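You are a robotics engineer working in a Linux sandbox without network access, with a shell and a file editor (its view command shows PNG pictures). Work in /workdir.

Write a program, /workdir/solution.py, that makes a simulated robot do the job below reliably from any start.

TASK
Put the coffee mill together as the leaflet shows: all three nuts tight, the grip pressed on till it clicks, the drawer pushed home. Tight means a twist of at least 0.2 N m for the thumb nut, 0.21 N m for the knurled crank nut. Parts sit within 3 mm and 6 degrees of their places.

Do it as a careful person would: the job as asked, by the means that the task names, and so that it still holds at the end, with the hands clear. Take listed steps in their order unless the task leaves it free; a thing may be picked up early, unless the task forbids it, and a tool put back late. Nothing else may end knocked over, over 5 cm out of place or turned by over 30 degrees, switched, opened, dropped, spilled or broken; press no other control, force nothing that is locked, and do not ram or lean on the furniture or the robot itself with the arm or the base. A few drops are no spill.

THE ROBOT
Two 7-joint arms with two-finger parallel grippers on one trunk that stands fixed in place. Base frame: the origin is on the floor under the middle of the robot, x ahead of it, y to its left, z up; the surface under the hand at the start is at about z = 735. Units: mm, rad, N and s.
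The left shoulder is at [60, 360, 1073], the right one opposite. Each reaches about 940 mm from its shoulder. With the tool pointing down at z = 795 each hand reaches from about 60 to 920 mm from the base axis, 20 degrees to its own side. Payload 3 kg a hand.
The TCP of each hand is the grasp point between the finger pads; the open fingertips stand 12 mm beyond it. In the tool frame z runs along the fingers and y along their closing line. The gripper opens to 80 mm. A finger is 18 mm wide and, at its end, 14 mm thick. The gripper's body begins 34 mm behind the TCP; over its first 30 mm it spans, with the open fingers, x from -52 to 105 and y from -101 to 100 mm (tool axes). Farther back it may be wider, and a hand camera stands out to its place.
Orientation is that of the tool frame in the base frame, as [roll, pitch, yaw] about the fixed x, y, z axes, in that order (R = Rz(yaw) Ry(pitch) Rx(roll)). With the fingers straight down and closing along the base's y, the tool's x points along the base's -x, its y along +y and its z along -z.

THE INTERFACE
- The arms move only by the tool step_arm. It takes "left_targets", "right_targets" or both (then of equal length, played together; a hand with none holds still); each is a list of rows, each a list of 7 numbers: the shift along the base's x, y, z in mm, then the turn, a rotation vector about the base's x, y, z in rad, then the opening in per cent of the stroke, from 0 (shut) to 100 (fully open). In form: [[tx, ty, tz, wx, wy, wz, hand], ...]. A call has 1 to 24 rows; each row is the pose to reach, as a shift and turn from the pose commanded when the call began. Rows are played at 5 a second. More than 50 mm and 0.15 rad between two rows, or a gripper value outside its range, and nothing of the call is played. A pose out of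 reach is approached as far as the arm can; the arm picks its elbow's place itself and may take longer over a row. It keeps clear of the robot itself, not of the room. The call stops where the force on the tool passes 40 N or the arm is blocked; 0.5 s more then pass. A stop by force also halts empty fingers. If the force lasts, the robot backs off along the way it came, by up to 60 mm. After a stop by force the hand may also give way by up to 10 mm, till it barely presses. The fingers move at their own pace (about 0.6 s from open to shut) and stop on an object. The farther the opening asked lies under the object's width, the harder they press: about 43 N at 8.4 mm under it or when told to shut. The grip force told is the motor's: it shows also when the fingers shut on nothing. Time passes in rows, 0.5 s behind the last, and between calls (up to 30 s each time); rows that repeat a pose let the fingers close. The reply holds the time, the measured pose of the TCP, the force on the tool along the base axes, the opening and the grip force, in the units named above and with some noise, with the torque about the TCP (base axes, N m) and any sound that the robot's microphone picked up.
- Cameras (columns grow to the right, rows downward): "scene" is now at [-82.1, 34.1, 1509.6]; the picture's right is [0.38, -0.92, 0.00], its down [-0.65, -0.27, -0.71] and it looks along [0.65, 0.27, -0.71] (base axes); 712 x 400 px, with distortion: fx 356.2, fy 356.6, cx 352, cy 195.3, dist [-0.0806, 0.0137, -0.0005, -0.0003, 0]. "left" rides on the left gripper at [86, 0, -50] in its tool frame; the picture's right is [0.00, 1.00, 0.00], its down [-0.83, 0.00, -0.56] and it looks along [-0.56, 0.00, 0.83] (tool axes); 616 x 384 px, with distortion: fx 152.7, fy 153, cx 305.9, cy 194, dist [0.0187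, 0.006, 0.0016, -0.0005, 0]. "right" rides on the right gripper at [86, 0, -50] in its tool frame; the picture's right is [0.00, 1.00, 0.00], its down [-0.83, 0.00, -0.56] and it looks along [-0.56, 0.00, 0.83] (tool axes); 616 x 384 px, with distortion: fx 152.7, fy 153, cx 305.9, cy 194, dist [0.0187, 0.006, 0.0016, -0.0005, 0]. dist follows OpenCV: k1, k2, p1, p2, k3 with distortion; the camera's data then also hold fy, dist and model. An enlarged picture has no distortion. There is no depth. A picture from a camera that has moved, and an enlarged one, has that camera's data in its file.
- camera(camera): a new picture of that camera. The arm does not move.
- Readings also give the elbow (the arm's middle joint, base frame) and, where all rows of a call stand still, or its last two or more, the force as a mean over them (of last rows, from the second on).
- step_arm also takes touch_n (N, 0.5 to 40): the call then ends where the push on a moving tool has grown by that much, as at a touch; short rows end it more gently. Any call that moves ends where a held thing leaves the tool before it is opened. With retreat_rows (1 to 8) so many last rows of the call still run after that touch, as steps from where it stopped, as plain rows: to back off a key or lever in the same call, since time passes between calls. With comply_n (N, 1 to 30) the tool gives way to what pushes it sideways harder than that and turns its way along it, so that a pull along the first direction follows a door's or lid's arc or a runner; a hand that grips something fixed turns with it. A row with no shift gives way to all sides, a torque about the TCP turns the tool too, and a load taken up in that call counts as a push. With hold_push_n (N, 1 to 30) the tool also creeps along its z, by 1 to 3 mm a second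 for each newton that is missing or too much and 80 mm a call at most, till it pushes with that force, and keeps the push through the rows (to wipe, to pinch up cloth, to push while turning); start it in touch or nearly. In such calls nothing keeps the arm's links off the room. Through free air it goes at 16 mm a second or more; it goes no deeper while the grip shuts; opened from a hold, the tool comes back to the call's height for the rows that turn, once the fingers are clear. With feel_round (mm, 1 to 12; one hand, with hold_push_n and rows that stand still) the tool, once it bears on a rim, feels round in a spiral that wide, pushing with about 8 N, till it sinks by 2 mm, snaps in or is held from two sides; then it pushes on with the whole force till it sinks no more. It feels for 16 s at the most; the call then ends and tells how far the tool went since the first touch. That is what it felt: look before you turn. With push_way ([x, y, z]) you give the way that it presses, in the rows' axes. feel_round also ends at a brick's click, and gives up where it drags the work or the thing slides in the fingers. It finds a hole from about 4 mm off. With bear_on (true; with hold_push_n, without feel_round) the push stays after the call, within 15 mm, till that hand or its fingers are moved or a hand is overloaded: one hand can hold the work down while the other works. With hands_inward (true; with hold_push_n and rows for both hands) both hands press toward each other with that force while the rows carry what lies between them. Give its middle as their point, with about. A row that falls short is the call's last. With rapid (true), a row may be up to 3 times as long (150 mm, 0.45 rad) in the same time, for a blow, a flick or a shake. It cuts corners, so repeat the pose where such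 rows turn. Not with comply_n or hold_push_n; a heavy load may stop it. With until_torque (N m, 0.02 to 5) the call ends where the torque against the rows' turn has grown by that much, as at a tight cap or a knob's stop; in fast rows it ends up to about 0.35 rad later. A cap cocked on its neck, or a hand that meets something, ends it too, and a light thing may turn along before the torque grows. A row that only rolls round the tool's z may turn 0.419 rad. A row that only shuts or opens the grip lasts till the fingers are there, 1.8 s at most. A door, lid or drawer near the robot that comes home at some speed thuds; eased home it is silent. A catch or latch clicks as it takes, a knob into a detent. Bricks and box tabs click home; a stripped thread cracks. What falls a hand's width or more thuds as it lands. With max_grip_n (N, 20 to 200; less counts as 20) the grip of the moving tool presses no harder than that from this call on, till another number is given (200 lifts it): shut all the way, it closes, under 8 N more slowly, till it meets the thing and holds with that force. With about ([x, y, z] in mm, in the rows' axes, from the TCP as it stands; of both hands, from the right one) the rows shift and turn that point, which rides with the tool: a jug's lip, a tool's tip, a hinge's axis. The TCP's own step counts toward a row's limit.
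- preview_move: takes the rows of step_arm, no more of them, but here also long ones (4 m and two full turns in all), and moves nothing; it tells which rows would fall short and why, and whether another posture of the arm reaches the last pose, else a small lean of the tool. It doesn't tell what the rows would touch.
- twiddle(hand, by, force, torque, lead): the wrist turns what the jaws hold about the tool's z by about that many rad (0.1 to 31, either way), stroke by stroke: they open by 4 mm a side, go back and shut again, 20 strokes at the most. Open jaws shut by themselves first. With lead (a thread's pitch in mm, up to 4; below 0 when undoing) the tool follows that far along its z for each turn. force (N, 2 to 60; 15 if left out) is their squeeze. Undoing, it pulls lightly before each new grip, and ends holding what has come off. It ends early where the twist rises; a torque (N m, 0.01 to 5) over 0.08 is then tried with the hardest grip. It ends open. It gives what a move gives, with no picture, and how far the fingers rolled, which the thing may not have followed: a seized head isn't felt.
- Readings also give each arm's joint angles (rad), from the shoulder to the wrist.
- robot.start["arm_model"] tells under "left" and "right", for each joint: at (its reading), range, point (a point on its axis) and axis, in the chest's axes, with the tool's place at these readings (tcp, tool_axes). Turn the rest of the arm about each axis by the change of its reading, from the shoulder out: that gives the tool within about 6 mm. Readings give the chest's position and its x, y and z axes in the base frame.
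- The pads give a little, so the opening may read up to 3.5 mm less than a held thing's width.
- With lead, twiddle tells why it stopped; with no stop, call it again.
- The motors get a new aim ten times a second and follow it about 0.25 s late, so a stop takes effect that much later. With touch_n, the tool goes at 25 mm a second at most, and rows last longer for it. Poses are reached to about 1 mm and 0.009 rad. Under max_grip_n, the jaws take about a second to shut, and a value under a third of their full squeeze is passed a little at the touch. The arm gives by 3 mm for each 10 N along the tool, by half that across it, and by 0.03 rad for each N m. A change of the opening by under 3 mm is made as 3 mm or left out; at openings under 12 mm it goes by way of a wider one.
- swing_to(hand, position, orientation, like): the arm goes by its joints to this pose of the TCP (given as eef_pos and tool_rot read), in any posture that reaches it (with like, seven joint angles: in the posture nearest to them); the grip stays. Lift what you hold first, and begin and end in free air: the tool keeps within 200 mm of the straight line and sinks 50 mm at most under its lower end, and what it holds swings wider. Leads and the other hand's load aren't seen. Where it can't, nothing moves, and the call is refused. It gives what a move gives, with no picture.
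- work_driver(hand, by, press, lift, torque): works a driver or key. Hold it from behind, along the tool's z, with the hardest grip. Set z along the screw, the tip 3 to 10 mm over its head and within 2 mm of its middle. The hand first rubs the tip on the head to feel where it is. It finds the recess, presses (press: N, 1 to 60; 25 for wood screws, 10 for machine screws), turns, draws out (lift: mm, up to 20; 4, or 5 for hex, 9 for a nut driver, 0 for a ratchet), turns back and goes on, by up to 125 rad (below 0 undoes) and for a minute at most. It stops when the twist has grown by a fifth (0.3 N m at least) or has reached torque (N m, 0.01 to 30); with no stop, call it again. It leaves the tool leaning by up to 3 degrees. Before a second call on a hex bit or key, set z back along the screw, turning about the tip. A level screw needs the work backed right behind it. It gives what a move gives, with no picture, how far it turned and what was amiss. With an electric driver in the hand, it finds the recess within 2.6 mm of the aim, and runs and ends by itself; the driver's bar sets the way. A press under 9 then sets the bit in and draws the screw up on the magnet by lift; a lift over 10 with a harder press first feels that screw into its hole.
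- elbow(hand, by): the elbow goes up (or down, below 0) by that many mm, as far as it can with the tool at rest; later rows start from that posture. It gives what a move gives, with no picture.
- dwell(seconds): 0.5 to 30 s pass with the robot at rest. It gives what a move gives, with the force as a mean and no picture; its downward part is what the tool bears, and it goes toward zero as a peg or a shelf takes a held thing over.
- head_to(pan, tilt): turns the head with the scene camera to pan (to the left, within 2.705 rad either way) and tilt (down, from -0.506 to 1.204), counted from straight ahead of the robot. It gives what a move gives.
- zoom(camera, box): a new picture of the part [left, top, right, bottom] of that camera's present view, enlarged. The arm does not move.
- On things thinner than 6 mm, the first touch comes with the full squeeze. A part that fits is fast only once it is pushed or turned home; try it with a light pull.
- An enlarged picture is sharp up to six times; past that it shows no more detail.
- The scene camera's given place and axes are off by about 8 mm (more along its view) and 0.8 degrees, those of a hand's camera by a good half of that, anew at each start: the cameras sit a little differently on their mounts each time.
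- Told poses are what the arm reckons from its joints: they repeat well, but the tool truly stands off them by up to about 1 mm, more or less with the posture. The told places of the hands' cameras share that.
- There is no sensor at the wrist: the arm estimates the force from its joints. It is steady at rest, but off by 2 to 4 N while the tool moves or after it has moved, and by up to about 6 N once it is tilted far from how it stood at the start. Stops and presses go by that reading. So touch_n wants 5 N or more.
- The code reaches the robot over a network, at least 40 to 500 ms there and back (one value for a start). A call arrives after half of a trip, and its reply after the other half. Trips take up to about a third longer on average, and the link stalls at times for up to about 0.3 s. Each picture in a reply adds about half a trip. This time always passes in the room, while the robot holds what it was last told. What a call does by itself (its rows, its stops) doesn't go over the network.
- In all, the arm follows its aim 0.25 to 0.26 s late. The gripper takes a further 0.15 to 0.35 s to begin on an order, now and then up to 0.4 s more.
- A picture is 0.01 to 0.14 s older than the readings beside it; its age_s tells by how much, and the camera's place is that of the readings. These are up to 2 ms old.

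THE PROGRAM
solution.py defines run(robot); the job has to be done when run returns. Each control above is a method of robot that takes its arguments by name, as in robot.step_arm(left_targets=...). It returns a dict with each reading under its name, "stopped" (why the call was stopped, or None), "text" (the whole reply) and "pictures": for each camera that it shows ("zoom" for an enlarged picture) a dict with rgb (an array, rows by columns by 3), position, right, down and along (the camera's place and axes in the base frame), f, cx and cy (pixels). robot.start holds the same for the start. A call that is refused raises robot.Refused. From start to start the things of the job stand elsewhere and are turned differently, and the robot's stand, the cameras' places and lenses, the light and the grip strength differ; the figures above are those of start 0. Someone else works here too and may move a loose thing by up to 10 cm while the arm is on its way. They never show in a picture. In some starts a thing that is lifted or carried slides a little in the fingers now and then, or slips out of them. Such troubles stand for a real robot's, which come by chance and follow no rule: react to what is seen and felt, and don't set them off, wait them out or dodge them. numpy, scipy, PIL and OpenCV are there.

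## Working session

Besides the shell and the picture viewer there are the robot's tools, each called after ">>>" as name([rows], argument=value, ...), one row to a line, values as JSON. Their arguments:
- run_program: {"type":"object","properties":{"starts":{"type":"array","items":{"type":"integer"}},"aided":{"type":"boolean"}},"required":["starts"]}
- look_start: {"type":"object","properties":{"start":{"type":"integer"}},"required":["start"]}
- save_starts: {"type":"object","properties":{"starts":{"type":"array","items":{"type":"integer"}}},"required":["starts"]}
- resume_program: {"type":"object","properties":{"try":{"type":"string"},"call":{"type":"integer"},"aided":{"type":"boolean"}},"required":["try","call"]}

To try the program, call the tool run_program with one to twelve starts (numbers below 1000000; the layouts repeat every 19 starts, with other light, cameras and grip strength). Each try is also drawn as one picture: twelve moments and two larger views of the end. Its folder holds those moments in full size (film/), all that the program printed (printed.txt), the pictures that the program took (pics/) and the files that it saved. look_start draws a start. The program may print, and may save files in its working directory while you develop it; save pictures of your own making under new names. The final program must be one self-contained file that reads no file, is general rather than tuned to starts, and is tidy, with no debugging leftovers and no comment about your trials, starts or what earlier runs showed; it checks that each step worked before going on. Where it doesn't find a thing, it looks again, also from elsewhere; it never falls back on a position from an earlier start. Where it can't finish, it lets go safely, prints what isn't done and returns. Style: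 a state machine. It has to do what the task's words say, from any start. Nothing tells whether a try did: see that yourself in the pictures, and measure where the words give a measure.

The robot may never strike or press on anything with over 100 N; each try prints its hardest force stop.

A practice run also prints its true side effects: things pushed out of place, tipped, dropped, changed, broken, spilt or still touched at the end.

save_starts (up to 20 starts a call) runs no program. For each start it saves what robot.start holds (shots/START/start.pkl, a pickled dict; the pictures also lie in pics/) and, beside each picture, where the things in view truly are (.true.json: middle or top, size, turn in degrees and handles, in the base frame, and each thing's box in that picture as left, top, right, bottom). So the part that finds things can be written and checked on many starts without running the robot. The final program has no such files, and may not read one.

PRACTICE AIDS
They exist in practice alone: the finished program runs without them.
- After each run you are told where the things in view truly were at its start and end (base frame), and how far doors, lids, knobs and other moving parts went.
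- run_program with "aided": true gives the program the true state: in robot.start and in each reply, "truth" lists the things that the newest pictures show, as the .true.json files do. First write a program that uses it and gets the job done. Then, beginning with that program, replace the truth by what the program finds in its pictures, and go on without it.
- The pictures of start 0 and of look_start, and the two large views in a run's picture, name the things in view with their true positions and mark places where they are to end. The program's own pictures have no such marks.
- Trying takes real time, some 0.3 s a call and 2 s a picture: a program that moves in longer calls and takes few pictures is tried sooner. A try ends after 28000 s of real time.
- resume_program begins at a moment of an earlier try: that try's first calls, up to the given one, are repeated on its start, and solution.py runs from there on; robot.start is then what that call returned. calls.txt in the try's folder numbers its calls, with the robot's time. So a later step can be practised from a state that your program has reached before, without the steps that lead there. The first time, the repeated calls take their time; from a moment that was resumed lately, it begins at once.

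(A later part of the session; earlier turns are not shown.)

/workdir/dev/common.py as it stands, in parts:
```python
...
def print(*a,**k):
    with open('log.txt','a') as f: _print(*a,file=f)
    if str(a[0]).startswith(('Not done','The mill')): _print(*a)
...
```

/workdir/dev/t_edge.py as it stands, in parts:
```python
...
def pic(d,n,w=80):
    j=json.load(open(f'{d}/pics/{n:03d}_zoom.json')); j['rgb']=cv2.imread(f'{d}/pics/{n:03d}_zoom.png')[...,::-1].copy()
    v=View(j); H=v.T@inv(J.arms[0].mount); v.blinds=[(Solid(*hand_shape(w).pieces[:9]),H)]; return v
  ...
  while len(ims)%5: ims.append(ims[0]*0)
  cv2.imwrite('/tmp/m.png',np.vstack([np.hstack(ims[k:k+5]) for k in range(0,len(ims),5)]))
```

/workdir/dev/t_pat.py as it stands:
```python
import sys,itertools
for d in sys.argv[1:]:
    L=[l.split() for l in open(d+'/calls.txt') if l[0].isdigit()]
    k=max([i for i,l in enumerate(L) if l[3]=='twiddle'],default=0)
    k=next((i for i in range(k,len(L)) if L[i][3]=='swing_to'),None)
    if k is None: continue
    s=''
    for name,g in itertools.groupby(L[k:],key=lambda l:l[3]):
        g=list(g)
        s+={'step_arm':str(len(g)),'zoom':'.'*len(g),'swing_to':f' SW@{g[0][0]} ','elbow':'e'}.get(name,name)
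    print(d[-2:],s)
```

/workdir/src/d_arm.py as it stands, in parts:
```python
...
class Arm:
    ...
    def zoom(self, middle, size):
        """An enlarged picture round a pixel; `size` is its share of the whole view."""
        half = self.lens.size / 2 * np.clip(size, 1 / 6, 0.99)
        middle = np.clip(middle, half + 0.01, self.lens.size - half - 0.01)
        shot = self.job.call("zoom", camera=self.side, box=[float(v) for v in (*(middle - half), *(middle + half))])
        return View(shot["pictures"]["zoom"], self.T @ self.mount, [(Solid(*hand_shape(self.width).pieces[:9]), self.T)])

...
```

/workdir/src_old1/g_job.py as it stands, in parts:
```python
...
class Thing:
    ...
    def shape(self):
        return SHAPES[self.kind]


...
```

>>> run_program(starts=[72,73,74,75,76,77,78,79,80,81,82,83])

```text
start 72: the program ran to its end; ended at 4353 s after 1542 calls; force stops 0; side effects: none; picture: runs/070_start72/film.png
truly, at the start (base frame, mm): coffee mill case middle [668.0, 395.0, 808.0], turned -177.0 degrees; ring burr middle [679.0, 266.0, 748.0], turned 179.0 degrees; burr spindle middle [578.0, 525.0, 804.0], turned -100.0 degrees; brass mill hopper middle [501.0, 712.0, 757.0], turned 153.0 degrees; bearing bridge middle [492.0, 462.0, 740.0], turned 98.0 degrees; mill crank middle [632.0, 30.0, 748.0], turned -121.0 degrees; wooden mill drawer middle [495.0, 148.0, 754.0], turned -12.0 degrees; thumb nut middle [709.0, 206.0, 742.0], turned -49.0 degrees; thumb nut middle [482.0, 290.0, 742.0], turned 22.0 degrees; knurled crank nut middle [821.0, -23.0, 745.0], turned 74.0 degrees; crank grip middle [660.0, -82.0, 752.0], turned 55.0 degrees; spindle block middle [578.0, 525.0, 742.0], turned -100.0 degrees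; table up button middle [395.0, -60.0, 692.0], slid to -0.0 (shut 0.0, open 2.0); table down button middle [395.0, -103.0, 692.0], slid to -0.0 (shut 0.0, open 2.0)
truly, at the end (base frame, mm): coffee mill case middle [667.0, 394.0, 808.0], turned -176.0 degrees; ring burr middle [668.0, 395.0, 814.0], turned 4.0 degrees; burr spindle middle [667.0, 394.0, 852.0], turned -97.0 degrees; brass mill hopper middle [667.0, 395.0, 837.0], turned 145.0 degrees; bearing bridge middle [668.0, 394.0, 866.0], turned -175.0 degrees; mill crank middle [627.0, 390.0, 904.0], turned -174.0 degrees; wooden mill drawer middle [666.0, 416.0, 766.0], turned -176.0 degrees; thumb nut middle [608.0, 390.0, 878.0], turned -39.0 degrees; thumb nut middle [727.0, 399.0, 878.0], turned 25.0 degrees; knurled crank nut middle [666.0, 394.0, 913.0], turned 63.0 degrees; crank grip middle [584.0, 386.0, 916.0], turned 37.0 degrees
truly, parts that move: table up button slides from 0 (shut) to 2 (open) mm: -0 at the start, -0 to -0 on the way, -0 at the end; table down button slides from 0 (shut) to 2 (open) mm: -0 at the start, -0 to -0 on the way, -0 at the end; sit-stand table top slides from 0 (shut) to 400 (open) mm: -0 at the start, -0 to -0 on the way, -0 at the end
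fit: the left arm did not arrive (stopped in row 6 (left hand): the held thing left the tool; the commanded pose is now the measured one)
fit: the left arm did not arrive (stopped in row 7 (left hand): the held thing left the tool; the commanded pose is now the measured one)
shove: the crank is out of reach
fetch: the crank lies awry in the fingers
fetch: the crank lies awry in the fingers
relay: the right arm did not arrive (stopped in row 10 (right hand): the held thing left the tool; the commanded pose is now the measured one)
fetch: the knurled is not where it was
fetch: the right arm did not arrive (it fell short)
fasten: the knurled is not in its seat
fasten: the knurled is not in its seat
fetch: the grip is not where it was
The mill is put together.

start 73: the program ran to its end; ended at 1458 s after 763 calls; force stops 0; side effects: none; picture: runs/070_start73/film.png
truly, at the start (base frame, mm): coffee mill case middle [675.0, 484.0, 808.0], turned -88.0 degrees; ring burr middle [509.0, 727.0, 748.0], turned 104.0 degrees; burr spindle middle [613.0, 642.0, 804.0], turned -99.0 degrees; brass mill hopper middle [565.0, 825.0, 757.0], turned -95.0 degrees; bearing bridge middle [508.0, 499.0, 740.0], turned -41.0 degrees; mill crank middle [489.0, 188.0, 748.0], turned -111.0 degrees; wooden mill drawer middle [613.0, 190.0, 754.0], turned -102.0 degrees; thumb nut middle [532.0, 334.0, 742.0], turned 90.0 degrees; thumb nut middle [642.0, 324.0, 742.0], turned 178.0 degrees; knurled crank nut middle [809.0, 420.0, 745.0], turned 96.0 degrees; crank grip middle [583.0, -28.0, 752.0], turned -14.0 degrees; table up button middle [395.0, 40.0, 692.0], slid to -0.0 (shut 0.0, open 2.0); spindle block middle [613.0, 642.0, 742.0], turned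 -99.0 degrees; table down button middle [395.0, -3.0, 692.0], slid to -0.0 (shut 0.0, open 2.0)
truly, at the end (base frame, mm): coffee mill case middle [652.0, 454.0, 808.0], turned -89.0 degrees; ring burr middle [651.0, 454.0, 814.0], turned 91.0 degrees; burr spindle middle [651.0, 453.0, 852.0], turned -102.0 degrees; brass mill hopper middle [652.0, 453.0, 837.0], turned 128.0 degrees; bearing bridge middle [651.0, 454.0, 866.0], turned -89.0 degrees; mill crank middle [653.0, 413.0, 904.0], turned -88.0 degrees; wooden mill drawer middle [630.0, 453.0, 766.0], turned -89.0 degrees; thumb nut middle [650.0, 514.0, 878.0], turned 112.0 degrees; thumb nut middle [653.0, 394.0, 878.0], turned 78.0 degrees; knurled crank nut middle [651.0, 452.0, 913.0], turned -124.0 degrees; crank grip middle [654.0, 370.0, 916.0], turned 18.0 degrees
truly, parts that move: table up button slides from 0 (shut) to 2 (open) mm: -0 at the start, -0 to -0 on the way, -0 at the end; table down button slides from 0 (shut) to 2 (open) mm: -0 at the start, -0 to -0 on the way, -0 at the end; sit-stand table top slides from 0 (shut) to 400 (open) mm: -0 at the start, -0 to -0 on the way, -0 at the end
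fetch: the grip is not where it was
The mill is put together.

start 74: the program ran to its end; ended at 1731 s after 636 calls; force stops 0; side effects: none; picture: runs/070_start74/film.png
truly, at the start (base frame, mm): coffee mill case middle [666.0, -118.0, 808.0], turned -16.0 degrees; ring burr middle [514.0, -172.0, 748.0], turned -110.0 degrees; burr spindle middle [715.0, -340.0, 804.0], turned -55.0 degrees; brass mill hopper middle [570.0, -474.0, 757.0], turned -72.0 degrees; bearing bridge middle [538.0, 18.0, 740.0], turned -179.0 degrees; mill crank middle [742.0, -488.0, 748.0], turned -94.0 degrees; wooden mill drawer middle [820.0, -593.0, 754.0], turned 174.0 degrees; thumb nut middle [611.0, -782.0, 742.0], turned -98.0 degrees; thumb nut middle [613.0, -385.0, 742.0], turned -44.0 degrees; knurled crank nut middle [491.0, -612.0, 745.0], turned 81.0 degrees; crank grip middle [565.0, -648.0, 752.0], turned -158.0 degrees; spindle block middle [715.0, -340.0, 742.0], turned -55.0 degrees; sit-stand table top middle [746.0, -455.0, 688.0], slid to -0.0 (shut 0.0, open 400.0)
truly, at the end (base frame, mm): coffee mill case middle [664.0, -118.0, 808.0], turned -14.0 degrees; ring burr middle [664.0, -118.0, 814.0], turned -15.0 degrees; burr spindle middle [663.0, -119.0, 852.0], turned -176.0 degrees; brass mill hopper middle [664.0, -117.0, 837.0], turned -140.0 degrees; bearing bridge middle [663.0, -118.0, 866.0], turned 166.0 degrees; mill crank middle [621.0, -122.0, 899.0], turned -176.0 degrees; wooden mill drawer middle [820.0, -593.0, 754.0], turned 174.0 degrees; thumb nut middle [606.0, -103.0, 878.0], turned -72.0 degrees; thumb nut middle [722.0, -133.0, 878.0], turned -59.0 degrees; knurled crank nut middle [661.0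, -119.0, 917.0], turned 18.0 degrees; crank grip middle [565.0, -648.0, 752.0], turned -158.0 degrees
truly, parts that move: sit-stand table top slides from 0 (shut) to 400 (open) mm: -0 at the start, -0 to -0 on the way, -0 at the end; table up button slides from 0 (shut) to 2 (open) mm: -0 at the start, -0 to -0 on the way, -0 at the end; table down button slides from 0 (shut) to 2 (open) mm: -0 at the start, -0 to -0 on the way, -0 at the end
fetch: the right arm did not arrive (stopped in row 3 (right hand): the held thing left the tool; the commanded pose is now the measured one)
fit: the right arm did not arrive (stopped in row 6 (right hand): the held thing left the tool; the commanded pose is now the measured one)
fit: the right arm did not arrive (stopped in row 7 (right hand): the held thing left the tool; the commanded pose is now the measured one)
fasten: the knurled is not in its seat
search: the right arm did not arrive (stopped in row 7 (right hand): the force on the tool changed by as much as was asked; the commanded pose now lies on the row's line, as far along as the tool got)
search: the knurled is not to be found
Not done: knurled, grip, drawer

start 75: the program ran to its end; ended at 1520 s after 801 calls; force stops 0; side effects: none; picture: runs/070_start75/film.png
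truly, at the start (base frame, mm): coffee mill case middle [756.0, 196.0, 808.0], turned -25.0 degrees; ring burr middle [764.0, 384.0, 748.0], turned -11.0 degrees; burr spindle middle [549.0, 479.0, 804.0], turned -112.0 degrees; brass mill hopper middle [660.0, 611.0, 757.0], turned -71.0 degrees; bearing bridge middle [520.0, 614.0, 740.0], turned 96.0 degrees; mill crank middle [710.0, 2.0, 748.0], turned -40.0 degrees; wooden mill drawer middle [507.0, 276.0, 754.0], turned -152.0 degrees; thumb nut middle [445.0, 101.0, 742.0], turned 123.0 degrees; thumb nut middle [622.0, 267.0, 742.0], turned -63.0 degrees; knurled crank nut middle [532.0, 1.0, 745.0], turned 168.0 degrees; crank grip middle [518.0, -95.0, 752.0], turned -21.0 degrees; table up button middle [395.0, -60.0, 692.0], slid to -0.0 (shut 0.0, open 2.0); table down button middle [395.0, -103.0, 692.0], slid to -0.0 (shut 0.0, open 2.0); spindle block middle [549.0, 479.0, 742.0], turned -112.0 degrees
truly, at the end (base frame, mm): coffee mill case middle [756.0, 196.0, 808.0], turned -25.0 degrees; ring burr middle [756.0, 196.0, 814.0], turned -25.0 degrees; burr spindle middle [756.0, 196.0, 852.0], turned -127.0 degrees; brass mill hopper middle [756.0, 196.0, 837.0], turned -93.0 degrees; bearing bridge middle [755.0, 196.0, 866.0], turned 155.0 degrees; mill crank middle [792.0, 179.0, 904.0], turned -25.0 degrees; wooden mill drawer middle [747.0, 176.0, 766.0], turned -25.0 degrees; thumb nut middle [810.0, 170.0, 878.0], turned 149.0 degrees; thumb nut middle [702.0, 222.0, 878.0], turned -105.0 degrees; knurled crank nut middle [757.0, 196.0, 913.0], turned -23.0 degrees; crank grip middle [831.0, 161.0, 916.0], turned 7.0 degrees
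truly, parts that move: table up button slides from 0 (shut) to 2 (open) mm: -0 at the start, -0 to -0 on the way, -0 at the end; table down button slides from 0 (shut) to 2 (open) mm: -0 at the start, -0 to -0 on the way, -0 at the end; sit-stand table top slides from 0 (shut) to 400 (open) mm: -0 at the start, -0 to -0 on the way, -0 at the end
fit: the left arm did not arrive (stopped in row 3 (left hand): the held thing left the tool; the commanded pose is now the measured one)
fetch: the left arm did not arrive (stopped in row 3 (left hand): the held thing left the tool; the commanded pose is now the measured one)
The mill is put together.

start 76: the program ran to its end; ended at 1589 s after 947 calls; force stops 1, the hardest at 40 N; side effects: none; picture: runs/070_start76/film.png
truly, at the start (base frame, mm): coffee mill case middle [547.0, 468.0, 808.0], turned 179.0 degrees; ring burr middle [541.0, 595.0, 748.0], turned 174.0 degrees; burr spindle middle [636.0, 631.0, 804.0], turned -102.0 degrees; brass mill hopper middle [619.0, 771.0, 757.0], turned 122.0 degrees; bearing bridge middle [416.0, 692.0, 740.0], turned -78.0 degrees; mill crank middle [684.0, 20.0, 748.0], turned -81.0 degrees; wooden mill drawer middle [700.0, 383.0, 754.0], turned -179.0 degrees; thumb nut middle [536.0, 314.0, 742.0], turned 99.0 degrees; thumb nut middle [506.0, 114.0, 742.0], turned -45.0 degrees; knurled crank nut middle [610.0, 280.0, 745.0], turned -130.0 degrees; crank grip middle [571.0, 121.0, 752.0], turned 9.0 degrees; table up button middle [345.0, 40.0, 692.0], slid to -0.0 (shut 0.0, open 2.0); table down button middle [345.0, -3.0, 692.0], slid to -0.0 (shut 0.0, open 2.0)
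truly, at the end (base frame, mm): coffee mill case middle [547.0, 468.0, 808.0], turned 179.0 degrees; ring burr middle [547.0, 468.0, 814.0], turned 178.0 degrees; burr spindle middle [546.0, 467.0, 852.0], turned -106.0 degrees; brass mill hopper middle [546.0, 469.0, 837.0], turned 46.0 degrees; bearing bridge middle [546.0, 468.0, 866.0], turned -1.0 degrees; mill crank middle [506.0, 468.0, 904.0], turned 180.0 degrees; wooden mill drawer middle [548.0, 490.0, 766.0], turned 179.0 degrees; thumb nut middle [607.0, 467.0, 878.0], turned -8.0 degrees; thumb nut middle [487.0, 469.0, 878.0], turned -45.0 degrees; knurled crank nut middle [545.0, 467.0, 913.0], turned 65.0 degrees; crank grip middle [463.0, 468.0, 916.0], turned 53.0 degrees
truly, parts that move: table up button slides from 0 (shut) to 2 (open) mm: -0 at the start, -0 to -0 on the way, -0 at the end; table down button slides from 0 (shut) to 2 (open) mm: -0 at the start, -0 to -0 on the way, -0 at the end; sit-stand table top slides from 0 (shut) to 400 (open) mm: -0 at the start, -0 to -0 on the way, -0 at the end
The mill is put together.

start 77: the program ran to its end; ended at 1441 s after 774 calls; force stops 0; side effects: none; picture: runs/070_start77/film.png
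truly, at the start (base frame, mm): coffee mill case middle [788.0, 288.0, 808.0], turned -103.0 degrees; ring burr middle [669.0, 590.0, 748.0], turned -47.0 degrees; burr spindle middle [551.0, 479.0, 804.0], turned -87.0 degrees; brass mill hopper middle [588.0, 759.0, 757.0], turned -167.0 degrees; bearing bridge middle [473.0, 698.0, 740.0], turned 64.0 degrees; mill crank middle [544.0, 190.0, 748.0], turned 0.0 degrees; wooden mill drawer middle [561.0, 332.0, 754.0], turned -71.0 degrees; thumb nut middle [460.0, 69.0, 742.0], turned -16.0 degrees; thumb nut middle [469.0, -88.0, 742.0], turned 136.0 degrees; knurled crank nut middle [652.0, 36.0, 745.0], turned 165.0 degrees; crank grip middle [594.0, -65.0, 752.0], turned -109.0 degrees; spindle block middle [551.0, 479.0, 742.0], turned -87.0 degrees; table up button middle [395.0, -60.0, 692.0], slid to -0.0 (shut 0.0, open 2.0); table down button middle [395.0, -103.0, 692.0], slid to -0.0 (shut 0.0, open 2.0)
truly, at the end (base frame, mm): coffee mill case middle [788.0, 287.0, 808.0], turned -104.0 degrees; ring burr middle [788.0, 286.0, 814.0], turned -104.0 degrees; burr spindle middle [787.0, 287.0, 852.0], turned -119.0 degrees; brass mill hopper middle [788.0, 285.0, 837.0], turned -180.0 degrees; bearing bridge middle [788.0, 288.0, 866.0], turned -104.0 degrees; mill crank middle [778.0, 248.0, 904.0], turned -104.0 degrees; wooden mill drawer middle [767.0, 292.0, 766.0], turned -104.0 degrees; thumb nut middle [803.0, 345.0, 878.0], turned 19.0 degrees; thumb nut middle [773.0, 228.0, 878.0], turned 154.0 degrees; knurled crank nut middle [787.0, 286.0, 913.0], turned -39.0 degrees; crank grip middle [768.0, 207.0, 916.0], turned -77.0 degrees
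truly, parts that move: table up button slides from 0 (shut) to 2 (open) mm: -0 at the start, -0 to -0 on the way, -0 at the end; table down button slides from 0 (shut) to 2 (open) mm: -0 at the start, -0 to -0 on the way, -0 at the end; sit-stand table top slides from 0 (shut) to 400 (open) mm: -0 at the start, -0 to -0 on the way, -0 at the end
The mill is put together.

start 78: the program ran to its end; ended at 1477 s after 749 calls; force stops 0; side effects: none; picture: runs/070_start78/film.png
truly, at the start (base frame, mm): coffee mill case middle [626.0, 311.0, 808.0], turned -163.0 degrees; ring burr middle [459.0, 700.0, 748.0], turned 71.0 degrees; burr spindle middle [654.0, 555.0, 804.0], turned -89.0 degrees; brass mill hopper middle [611.0, 743.0, 757.0], turned 163.0 degrees; bearing bridge middle [479.0, 548.0, 740.0], turned 78.0 degrees; mill crank middle [637.0, -55.0, 748.0], turned -12.0 degrees; wooden mill drawer middle [436.0, 376.0, 754.0], turned 177.0 degrees; thumb nut middle [584.0, 64.0, 742.0], turned 51.0 degrees; thumb nut middle [718.0, 156.0, 742.0], turned -121.0 degrees; knurled crank nut middle [396.0, 183.0, 745.0], turned 21.0 degrees; crank grip middle [458.0, 85.0, 752.0], turned -107.0 degrees; table up button middle [345.0, -10.0, 692.0], slid to -0.0 (shut 0.0, open 2.0); table down button middle [345.0, -53.0, 692.0], slid to -0.0 (shut 0.0, open 2.0)
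truly, at the end (base frame, mm): coffee mill case middle [625.0, 311.0, 808.0], turned -163.0 degrees; ring burr middle [624.0, 310.0, 814.0], turned 16.0 degrees; burr spindle middle [623.0, 311.0, 852.0], turned -84.0 degrees; brass mill hopper middle [625.0, 310.0, 837.0], turned 177.0 degrees; bearing bridge middle [624.0, 311.0, 866.0], turned -163.0 degrees; mill crank middle [584.0, 299.0, 904.0], turned -163.0 degrees; wooden mill drawer middle [619.0, 332.0, 766.0], turned -163.0 degrees; thumb nut middle [682.0, 328.0, 878.0], turned 88.0 degrees; thumb nut middle [567.0, 294.0, 878.0], turned -144.0 degrees; knurled crank nut middle [622.0, 311.0, 913.0], turned -144.0 degrees; crank grip middle [543.0, 287.0, 915.0], turned -93.0 degrees
truly, parts that move: table up button slides from 0 (shut) to 2 (open) mm: -0 at the start, -0 to -0 on the way, -0 at the end; table down button slides from 0 (shut) to 2 (open) mm: -0 at the start, -0 to -0 on the way, -0 at the end; sit-stand table top slides from 0 (shut) to 400 (open) mm: -0 at the start, -0 to -0 on the way, -0 at the end
The mill is put together.

start 79: the program ran to its end; ended at 1793 s after 923 calls; force stops 0; side effects: none; picture: runs/070_start79/film.png
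truly, at the start (base frame, mm): coffee mill case middle [768.0, 334.0, 808.0], turned -124.0 degrees; ring burr middle [488.0, 385.0, 748.0], turned -129.0 degrees; burr spindle middle [577.0, 527.0, 804.0], turned -79.0 degrees; brass mill hopper middle [558.0, 753.0, 757.0], turned -146.0 degrees; bearing bridge middle [690.0, 681.0, 740.0], turned -56.0 degrees; mill crank middle [580.0, 101.0, 748.0], turned -61.0 degrees; wooden mill drawer middle [720.0, 148.0, 754.0], turned 125.0 degrees; thumb nut middle [546.0, 261.0, 742.0], turned 162.0 degrees; thumb nut middle [751.0, -8.0, 742.0], turned -94.0 degrees; knurled crank nut middle [493.0, 245.0, 745.0], turned 175.0 degrees; crank grip middle [463.0, 44.0, 752.0], turned -156.0 degrees; spindle block middle [577.0, 527.0, 742.0], turned -79.0 degrees; table up button middle [345.0, -10.0, 692.0], slid to -0.0 (shut 0.0, open 2.0); table down button middle [345.0, -53.0, 692.0], slid to -0.0 (shut 0.0, open 2.0)
truly, at the end (base frame, mm): coffee mill case middle [767.0, 334.0, 808.0], turned -124.0 degrees; ring burr middle [767.0, 334.0, 814.0], turned -123.0 degrees; burr spindle middle [768.0, 334.0, 852.0], turned -136.0 degrees; brass mill hopper middle [767.0, 334.0, 837.0], turned -146.0 degrees; bearing bridge middle [768.0, 334.0, 866.0], turned -124.0 degrees; mill crank middle [745.0, 301.0, 904.0], turned -125.0 degrees; wooden mill drawer middle [749.0, 346.0, 766.0], turned -124.0 degrees; thumb nut middle [801.0, 384.0, 878.0], turned 88.0 degrees; thumb nut middle [734.0, 284.0, 878.0], turned -97.0 degrees; knurled crank nut middle [767.0, 333.0, 913.0], turned -36.0 degrees; crank grip middle [721.0, 266.0, 917.0], turned -119.0 degrees
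truly, parts that move: table up button slides from 0 (shut) to 2 (open) mm: -0 at the start, -0 to -0 on the way, -0 at the end; table down button slides from 0 (shut) to 2 (open) mm: -0 at the start, -0 to -0 on the way, -0 at the end; sit-stand table top slides from 0 (shut) to 400 (open) mm: -0 at the start, -0 to -0 on the way, -0 at the end
fetch: the bridge is not where it was
relay: the left arm did not arrive (stopped in row 14 (left hand): the held thing left the tool; the commanded pose is now the measured one)
The mill is put together.

start 80: the program ran to its end; ended at 1822 s after 801 calls; force stops 0; side effects: none; picture: runs/070_start80/film.png
truly, at the start (base frame, mm): coffee mill case middle [671.0, 388.0, 808.0], turned 26.0 degrees; ring burr middle [537.0, 253.0, 748.0], turned 6.0 degrees; burr spindle middle [631.0, 594.0, 804.0], turned -106.0 degrees; brass mill hopper middle [493.0, 560.0, 757.0], turned -102.0 degrees; bearing bridge middle [558.0, 744.0, 740.0], turned 34.0 degrees; mill crank middle [709.0, 45.0, 748.0], turned 163.0 degrees; wooden mill drawer middle [789.0, 208.0, 754.0], turned -87.0 degrees; thumb nut middle [495.0, 426.0, 742.0], turned 124.0 degrees; thumb nut middle [495.0, -91.0, 742.0], turned -87.0 degrees; knurled crank nut middle [550.0, 149.0, 745.0], turned -94.0 degrees; crank grip middle [451.0, 302.0, 752.0], turned -98.0 degrees; table up button middle [395.0, -60.0, 692.0], slid to -0.0 (shut 0.0, open 2.0); table down button middle [395.0, -103.0, 692.0], slid to -0.0 (shut 0.0, open 2.0)
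truly, at the end (base frame, mm): coffee mill case middle [666.0, 387.0, 808.0], turned 25.0 degrees; ring burr middle [666.0, 386.0, 814.0], turned -155.0 degrees; burr spindle middle [667.0, 387.0, 852.0], turned -167.0 degrees; brass mill hopper middle [666.0, 387.0, 837.0], turned -157.0 degrees; bearing bridge middle [666.0, 387.0, 866.0], turned 25.0 degrees; mill crank middle [704.0, 404.0, 904.0], turned 25.0 degrees; wooden mill drawer middle [676.0, 367.0, 766.0], turned 25.0 degrees; thumb nut middle [612.0, 361.0, 878.0], turned 121.0 degrees; thumb nut middle [721.0, 412.0, 878.0], turned -40.0 degrees; knurled crank nut middle [668.0, 387.0, 913.0], turned 100.0 degrees; crank grip middle [742.0, 422.0, 916.0], turned -70.0 degrees
truly, parts that move: table up button slides from 0 (shut) to 2 (open) mm: -0 at the start, -0 to -0 on the way, -0 at the end; table down button slides from 0 (shut) to 2 (open) mm: -0 at the start, -0 to -0 on the way, -0 at the end; sit-stand table top slides from 0 (shut) to 400 (open) mm: -0 at the start, -0 to -0 on the way, -0 at the end
fetch: the knurled is not where it was
The mill is put together.

start 81: the program ran to its end; ended at 1535 s after 764 calls; force stops 0; side effects: none; picture: runs/070_start81/film.png
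truly, at the start (base frame, mm): coffee mill case middle [685.0, 387.0, 808.0], turned -92.0 degrees; ring burr middle [726.0, 540.0, 748.0], turned -13.0 degrees; burr spindle middle [595.0, 522.0, 804.0], turned -93.0 degrees; brass mill hopper middle [469.0, 489.0, 757.0], turned -124.0 degrees; bearing bridge middle [602.0, 698.0, 740.0], turned 23.0 degrees; mill crank middle [643.0, 154.0, 748.0], turned -58.0 degrees; wooden mill drawer middle [487.0, 358.0, 754.0], turned 79.0 degrees; thumb nut middle [505.0, -12.0, 742.0], turned -130.0 degrees; thumb nut middle [544.0, 247.0, 742.0], turned -57.0 degrees; knurled crank nut middle [725.0, -81.0, 745.0], turned -129.0 degrees; crank grip middle [608.0, 12.0, 752.0], turned -84.0 degrees; spindle block middle [595.0, 522.0, 742.0], turned -93.0 degrees; table up button middle [395.0, -60.0, 692.0], slid to -0.0 (shut 0.0, open 2.0); table down button middle [395.0, -103.0, 692.0], slid to -0.0 (shut 0.0, open 2.0)
truly, at the end (base frame, mm): coffee mill case middle [682.0, 388.0, 808.0], turned -93.0 degrees; ring burr middle [683.0, 389.0, 814.0], turned -93.0 degrees; burr spindle middle [683.0, 387.0, 852.0], turned -103.0 degrees; brass mill hopper middle [682.0, 388.0, 837.0], turned 156.0 degrees; bearing bridge middle [683.0, 388.0, 866.0], turned -93.0 degrees; mill crank middle [681.0, 347.0, 904.0], turned -93.0 degrees; wooden mill drawer middle [661.0, 389.0, 766.0], turned -93.0 degrees; thumb nut middle [680.0, 328.0, 878.0], turned -96.0 degrees; thumb nut middle [685.0, 448.0, 878.0], turned -12.0 degrees; knurled crank nut middle [683.0, 386.0, 913.0], turned 99.0 degrees; crank grip middle [679.0, 305.0, 916.0], turned -59.0 degrees
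truly, parts that move: table up button slides from 0 (shut) to 2 (open) mm: -0 at the start, -0 to -0 on the way, -0 at the end; table down button slides from 0 (shut) to 2 (open) mm: -0 at the start, -0 to -0 on the way, -0 at the end; sit-stand table top slides from 0 (shut) to 400 (open) mm: -0 at the start, -0 to -0 on the way, -0 at the end
The mill is put together.

start 82: the program ran to its end; ended at 1620 s after 924 calls; force stops 0; side effects: none; picture: runs/070_start82/film.png
truly, at the start (base frame, mm): coffee mill case middle [614.0, 419.0, 808.0], turned -174.0 degrees; ring burr middle [608.0, 585.0, 748.0], turned -79.0 degrees; burr spindle middle [522.0, 588.0, 804.0], turned -93.0 degrees; brass mill hopper middle [410.0, 524.0, 757.0], turned -64.0 degrees; bearing bridge middle [629.0, 722.0, 740.0], turned 103.0 degrees; mill crank middle [446.0, 226.0, 748.0], turned -79.0 degrees; wooden mill drawer middle [667.0, 229.0, 754.0], turned -139.0 degrees; thumb nut middle [549.0, 273.0, 742.0], turned -19.0 degrees; thumb nut middle [464.0, 101.0, 742.0], turned 62.0 degrees; knurled crank nut middle [428.0, 423.0, 745.0], turned -33.0 degrees; crank grip middle [633.0, 51.0, 752.0], turned 125.0 degrees; table up button middle [345.0, -10.0, 692.0], slid to -0.0 (shut 0.0, open 2.0); table down button middle [345.0, -53.0, 692.0], slid to -0.0 (shut 0.0, open 2.0)
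truly, at the end (base frame, mm): coffee mill case middle [616.0, 418.0, 808.0], turned -175.0 degrees; ring burr middle [616.0, 418.0, 814.0], turned 5.0 degrees; burr spindle middle [615.0, 417.0, 852.0], turned -96.0 degrees; brass mill hopper middle [615.0, 417.0, 837.0], turned -56.0 degrees; bearing bridge middle [615.0, 418.0, 866.0], turned -174.0 degrees; mill crank middle [574.0, 414.0, 904.0], turned -175.0 degrees; wooden mill drawer middle [614.0, 440.0, 766.0], turned -175.0 degrees; thumb nut middle [556.0, 412.0, 878.0], turned -116.0 degrees; thumb nut middle [675.0, 424.0, 878.0], turned 93.0 degrees; knurled crank nut middle [613.0, 417.0, 913.0], turned 93.0 degrees; crank grip middle [532.0, 410.0, 916.0], turned 157.0 degrees
truly, parts that move: table up button slides from 0 (shut) to 2 (open) mm: -0 at the start, -0 to -0 on the way, -0 at the end; table down button slides from 0 (shut) to 2 (open) mm: -0 at the start, -0 to -0 on the way, -0 at the end; sit-stand table top slides from 0 (shut) to 400 (open) mm: -0 at the start, -0 to -0 on the way, -0 at the end
fetch: the spindle has left the fingers
The mill is put together.

start 83: the program ran to its end; ended at 1591 s after 806 calls; force stops 0; side effects: none; picture: runs/070_start83/film.png
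truly, at the start (base frame, mm): coffee mill case middle [626.0, 369.0, 808.0], turned 5.0 degrees; ring burr middle [582.0, 848.0, 748.0], turned -116.0 degrees; burr spindle middle [675.0, 582.0, 804.0], turned -123.0 degrees; brass mill hopper middle [539.0, 672.0, 757.0], turned 14.0 degrees; bearing bridge middle [430.0, 696.0, 740.0], turned 113.0 degrees; mill crank middle [443.0, 137.0, 748.0], turned 84.0 degrees; wooden mill drawer middle [794.0, 136.0, 754.0], turned -54.0 degrees; thumb nut middle [786.0, 331.0, 742.0], turned 143.0 degrees; thumb nut middle [510.0, 230.0, 742.0], turned -20.0 degrees; knurled crank nut middle [536.0, 104.0, 745.0], turned -125.0 degrees; crank grip middle [553.0, 45.0, 752.0], turned -4.0 degrees
truly, at the end (base frame, mm): coffee mill case middle [624.0, 368.0, 808.0], turned 6.0 degrees; ring burr middle [623.0, 367.0, 814.0], turned -174.0 degrees; burr spindle middle [624.0, 368.0, 852.0], turned 174.0 degrees; brass mill hopper middle [623.0, 367.0, 837.0], turned 20.0 degrees; bearing bridge middle [623.0, 368.0, 866.0], turned -174.0 degrees; mill crank middle [664.0, 372.0, 904.0], turned 5.0 degrees; wooden mill drawer middle [625.0, 346.0, 766.0], turned 6.0 degrees; thumb nut middle [564.0, 362.0, 878.0], turned -101.0 degrees; thumb nut middle [683.0, 374.0, 878.0], turned 7.0 degrees; knurled crank nut middle [625.0, 368.0, 913.0], turned 51.0 degrees; crank grip middle [707.0, 375.0, 916.0], turned 34.0 degrees
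truly, parts that move: table up button slides from 0 (shut) to 2 (open) mm: -0 at the start, -0 to -0 on the way, -0 at the end; table down button slides from 0 (shut) to 2 (open) mm: -0 at the start, -0 to -0 on the way, -0 at the end; sit-stand table top slides from 0 (shut) to 400 (open) mm: -0 at the start, -0 to -0 on the way, -0 at the end
fetch: the thumb is not where it was
The mill is put together.
```

```bash
cd /workdir; cmp solution.py final_v3.py && echo same
python3 dev/t_pat.py runs/070_start{72,73,74,75,76,77,78,79,80,81,82,83}; ls runs/070_start74/pics | grep png | sort -n | tail -130 | tr '\n' ' '
```

```text
same
72  SW@786 4..76..76..76..10..14..13..13..11..11..10..5.3...1..1 SW@1139 4..11..9..10..9..10..10..5.3...1..1 SW@1233 5..34..14..10..10..10..10..10..10..11..10....6..7..2.3....2.1.2e3.1.2.1.2.5....2.1.5.1.2.1.2...2.3...5...2.1.2.1.3..2..1..2..8....1..7..3
73  SW@269 4..76..76..60..14..16..12..10..11..10..11..12..11..11..12..11....7..7..2.1.3....2.1.2.1.2.1.2...2.3...6...2.1.2.1.2..2..7....1..3
74  SW@330 3e1..76..5.3...1...1....2.5....2.3.2....2.2.2e2.2....2.4....3.3....4.4.1....2.2.1....2.2.2.2....2.2.1....2.2.2.3....2.2.2....4.2e3.2.4....2.1.2....2.2.1.1....2.1.3
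75  SW@301 3e1..16..80..58..76..14..16..12..10..10..10..10..11..10..11..12..10....6..8..2.1.2.1.2...6.3...6...2.1.2.1.2..2..10....1..3
76  SW@387 4..76..76..76..13..14..16..13..11..12..11..11..12..11..12..12..11..12....6..7..2.1.2.1.2...2.3...6...2.1.2.1.2.5.1.2.1.2..2..7....1..7..7..3
77  SW@284 3e1..76..76..52..14..16..13..14..11..11..11..12..11..12..13..11..12....6..7..2.1.2.1.2...2.3...5...2.1.2.1.2..2..7....1..3
78  SW@243 3e1..76..76..76..12..14..16..13..11..12..11..9..9..8..9..9..8..9....6..7..2.1.2.1.2...2.3...6...2.1.2.1.2..2..7....1..3
79  SW@399 4..76..76..60..14..16..12..11..12..11..12..13..11..12..13..9....6..7..2.1.2.1.2...2.3...6...2.1.2.1.4....2.1.2.8....2.1.2.1.2.1.2..2..7....1..3
80  SW@308 4..76..76..72..14..14..13..9..9..10..10..11..10..10..11....6..8..2.1.2.1.2...2.3...6...2.1.2.1.3.6.1.2.1.2..2..1..2..8....1..3
81  SW@286 4..76..76..52..14..16..8..9..11..12..9..9..9..9..10..9....6..7..2.1.2.1.2...2.3...5...2.1.2.1.2.6.1.2.1.3..2..7....1..7..3
82  SW@406 4..76..76..42..52..14..12..13..10..11..10..11..12..13..13..9..9..9....6..7..2.1.2.1.2...2.3...5...2.1.2.1.2..2..7....1..3
83  SW@291 4..76..76..22..38..20..14..12..13..11..12..10..11..12..11..11..16..12....6..8..7..2.1.2.1.1...2.3...6...2.1.2.1.2..2..9....1..3
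308_zoom.png 310_zoom.png 312_zoom.png 313_zoom.png 314_zoom.png 317_zoom.png 320_zoom.png 321_zoom.png 325_zoom.png 327_zoom.png 330_zoom.png 332_zoom.png 337_zoom.png 338_zoom.png 339_zoom.png 340_zoom.png 343_zoom.png 345_zoom.png 348_zoom.png 350_zoom.png 354_zoom.png 356_zoom.png 358_zoom.png 359_zoom.png 362_zoom.png 366_zoom.png 367_zoom.png 375_zoom.png 376_zoom.png 456_zoom.png 457_zoom.png 463_zoom.png 467_zoom.png 468_zoom.png 469_zoom.png 471_zoom.png 472_zoom.png 473_zoom.png 476_zoom.png 477_zoom.png 478_zoom.png 479_zoom.png 482_zoom.png 488_zoom.png 489_zoom.png 490_zoom.png 491_zoom.png 494_zoom.png 498_zoom.png 502_zoom.png 503_zoom.png 504_zoom.png 505_zoom.png 508_zoom.png 511_zoom.png 517_zoom.png 520_zoom.png 521_zoom.png 522_zoom.png 523_zoom.png 527_zoom.png 532_zoom.png 533_zoom.png 534_zoom.png 535_zoom.png 539_zoom.png 543_zoom.png 544_zoom.png 545_zoom.png 546_zoom.png 552_zoom.png 557_zoom.png 559_zoom.png 560_zoom.png 561_zoom.png 562_zoom.png 565_zoom.png 568_zoom.png 570_zoom.png 571_zoom.png 572_zoom.png 573_zoom.png 576_zoom.png 580_zoom.png 583_zoom.png 586_zoom.png 587_zoom.png 588_zoom.png 589_zoom.png 592_zoom.png 595_zoom.png 597_zoom.png 598_zoom.png 599_zoom.png 600_zoom.png 603_zoom.png 606_zoom.png 610_zoom.png 614_zoom.png 615_zoom.png 616_zoom.png 617_zoom.png 620_zoom.png 623_zoom.png 626_zoom.png 627_zoom.png 628_zoom.png 629_zoom.png 634_zoom.png 642_zoom.png 645_zoom.png 650_zoom.png 651_zoom.png 652_zoom.png 653_zoom.png 656_zoom.png 658_zoom.png 661_zoom.png 662_zoom.png 663_zoom.png 664_zoom.png 667_zoom.png 670_zoom.png 672_zoom.png 675_zoom.png 676_zoom.png 677_zoom.png 678_zoom.png 681_zoom.png 683_zoom.png 
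```

View /workdir/runs/070_start74/film.png

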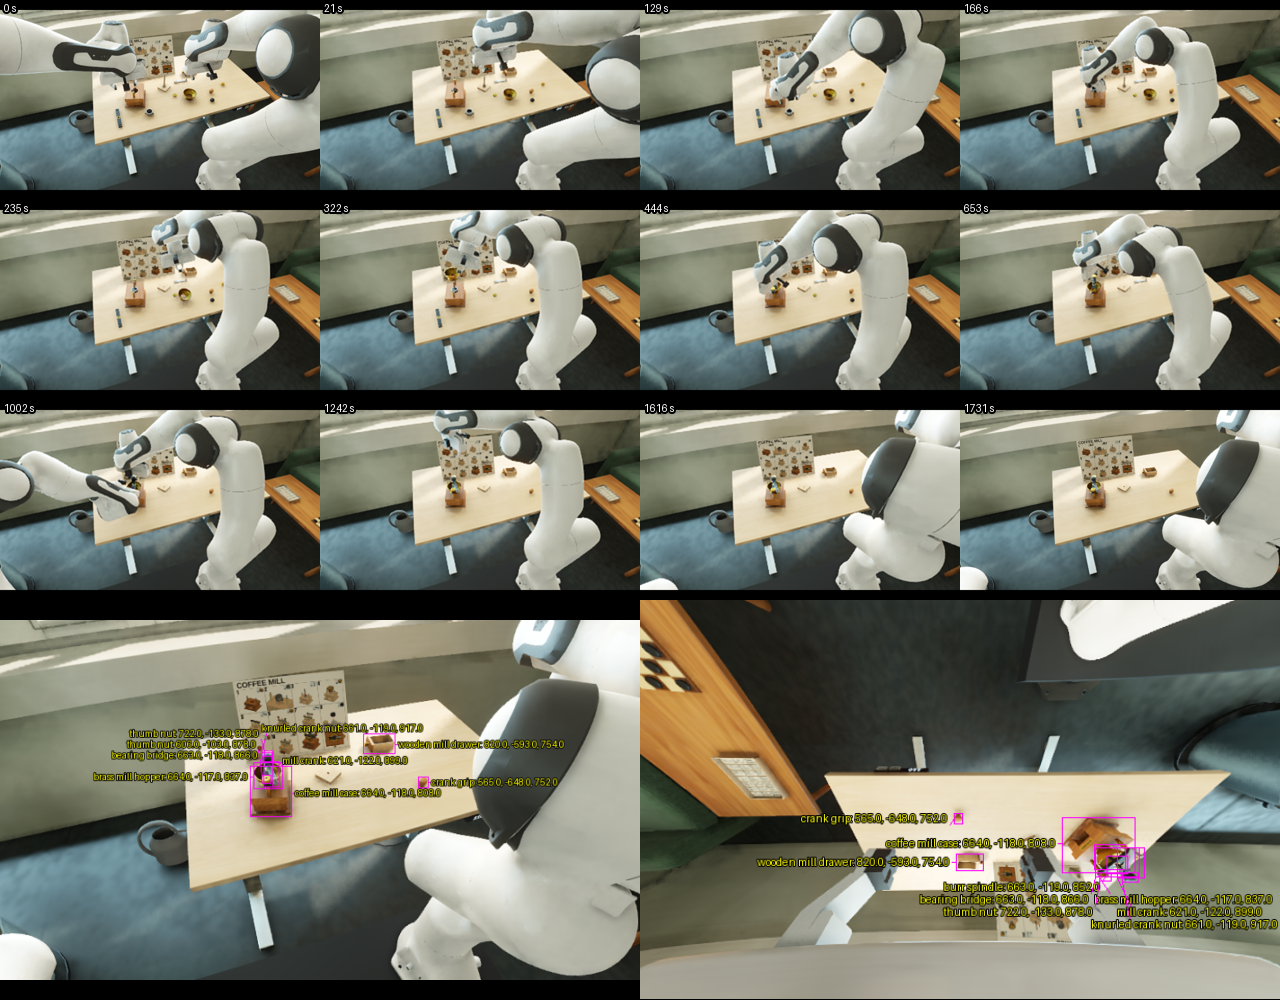

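```bash
cd /workdir; python3 - <<'E'
import cv2,numpy as np,json,glob
ims=[]
def add(d,n):
    im=cv2.imread(f'{d}/pics/{n:03d}_zoom.png'); s=min(400/im.shape[1],300/im.shape[0]); im=cv2.resize(im,None,fx=s,fy=s,interpolation=cv2.INTER_AREA)
    c=np.zeros((300,400,3),np.uint8); c[:im.shape[0],:im.shape[1]]=im; cv2.putText(c,f'{d[-2:]} {n}',(3,15),0,.5,(0,255,0)); ims.append(c)
for n in (376,456,457,463,469,473): add('runs/070_start74',n)
ns=sorted(int(f.split('/')[-1].split('_')[0]) for f in glob.glob('runs/070_start72/pics/*zoom.png'))
print([n for n in ns if n>800])
cv2.imwrite('/tmp/m.png',np.vstack([np.hstack(ims[k:k+3]) for k in range(0,len(ims),3)]))
E
```

```text
[803, 805, 809, 811, 815, 821, 823, 826, 828, 831, 832, 841, 845, 846, 853, 854, 932, 933, 1010, 1011, 1089, 1090, 1101, 1102, 1117, 1118, 1132, 1133, 1147, 1148, 1160, 1161, 1173, 1174, 1185, 1186, 1193, 1197, 1198, 1199, 1201, 1202, 1209, 1210, 1222, 1223, 1233, 1234, 1245, 1246, 1256, 1257, 1268, 1269, 1280, 1281, 1287, 1291, 1292, 1293, 1295, 1296, 1304, 1305, 1341, 1342, 1357, 1358, 1369, 1370, 1381, 1382, 1393, 1394, 1405, 1406, 1417, 1418, 1429, 1430, 1442, 1443, 1454, 1455, 1456, 1457, 1464, 1465, 1473, 1474, 1477, 1481, 1482, 1483, 1484, 1487, 1490, 1497, 1499, 1502, 1504, 1507, 1513, 1514, 1515, 1516, 1519, 1521, 1527, 1529, 1532, 1534, 1537, 1538, 1539, 1542, 1546, 1547, 1548, 1554, 1555, 1556, 1559, 1561, 1564, 1566, 1570, 1571, 1574, 1575, 1577, 1578, 1581, 1582, 1591, 1592, 1593, 1594, 1596, 1597, 1606, 1607]
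```

View /tmp/m.png

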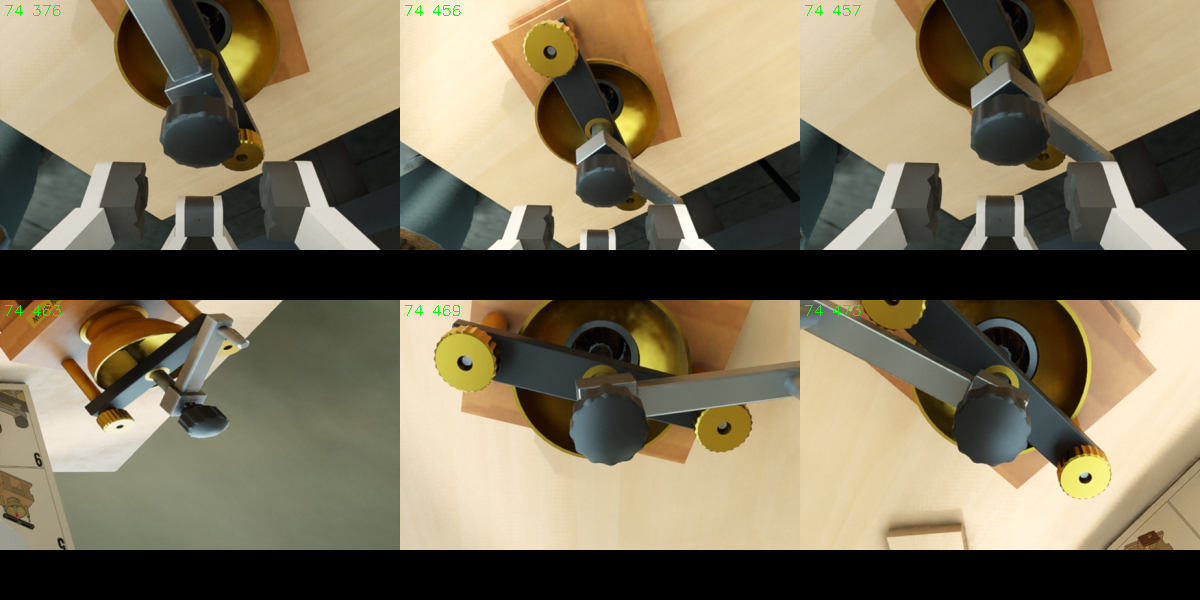

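>>> save_starts(starts=[72,73,74,75,76,77,78,79,80,81,82,83])

```text
shots/72: start.pkl, pics/000_scene.true.json, pics/000_right.true.json, pics/000_left.true.json
shots/73: start.pkl, pics/000_scene.true.json, pics/000_right.true.json, pics/000_left.true.json
shots/74: start.pkl, pics/000_scene.true.json, pics/000_right.true.json, pics/000_left.true.json
shots/75: start.pkl, pics/000_scene.true.json, pics/000_right.true.json, pics/000_left.true.json
shots/76: start.pkl, pics/000_scene.true.json, pics/000_right.true.json, pics/000_left.true.json
shots/77: start.pkl, pics/000_scene.true.json, pics/000_right.true.json, pics/000_left.true.json
shots/78: start.pkl, pics/000_scene.true.json, pics/000_right.true.json, pics/000_left.true.json
shots/79: start.pkl, pics/000_scene.true.json, pics/000_right.true.json, pics/000_left.true.json
shots/80: start.pkl, pics/000_scene.true.json, pics/000_right.true.json, pics/000_left.true.json
shots/81: start.pkl, pics/000_scene.true.json, pics/000_right.true.json, pics/000_left.true.json
shots/82: start.pkl, pics/000_scene.true.json, pics/000_right.true.json, pics/000_left.true.json
shots/83: start.pkl, pics/000_scene.true.json, pics/000_right.true.json, pics/000_left.true.json
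```

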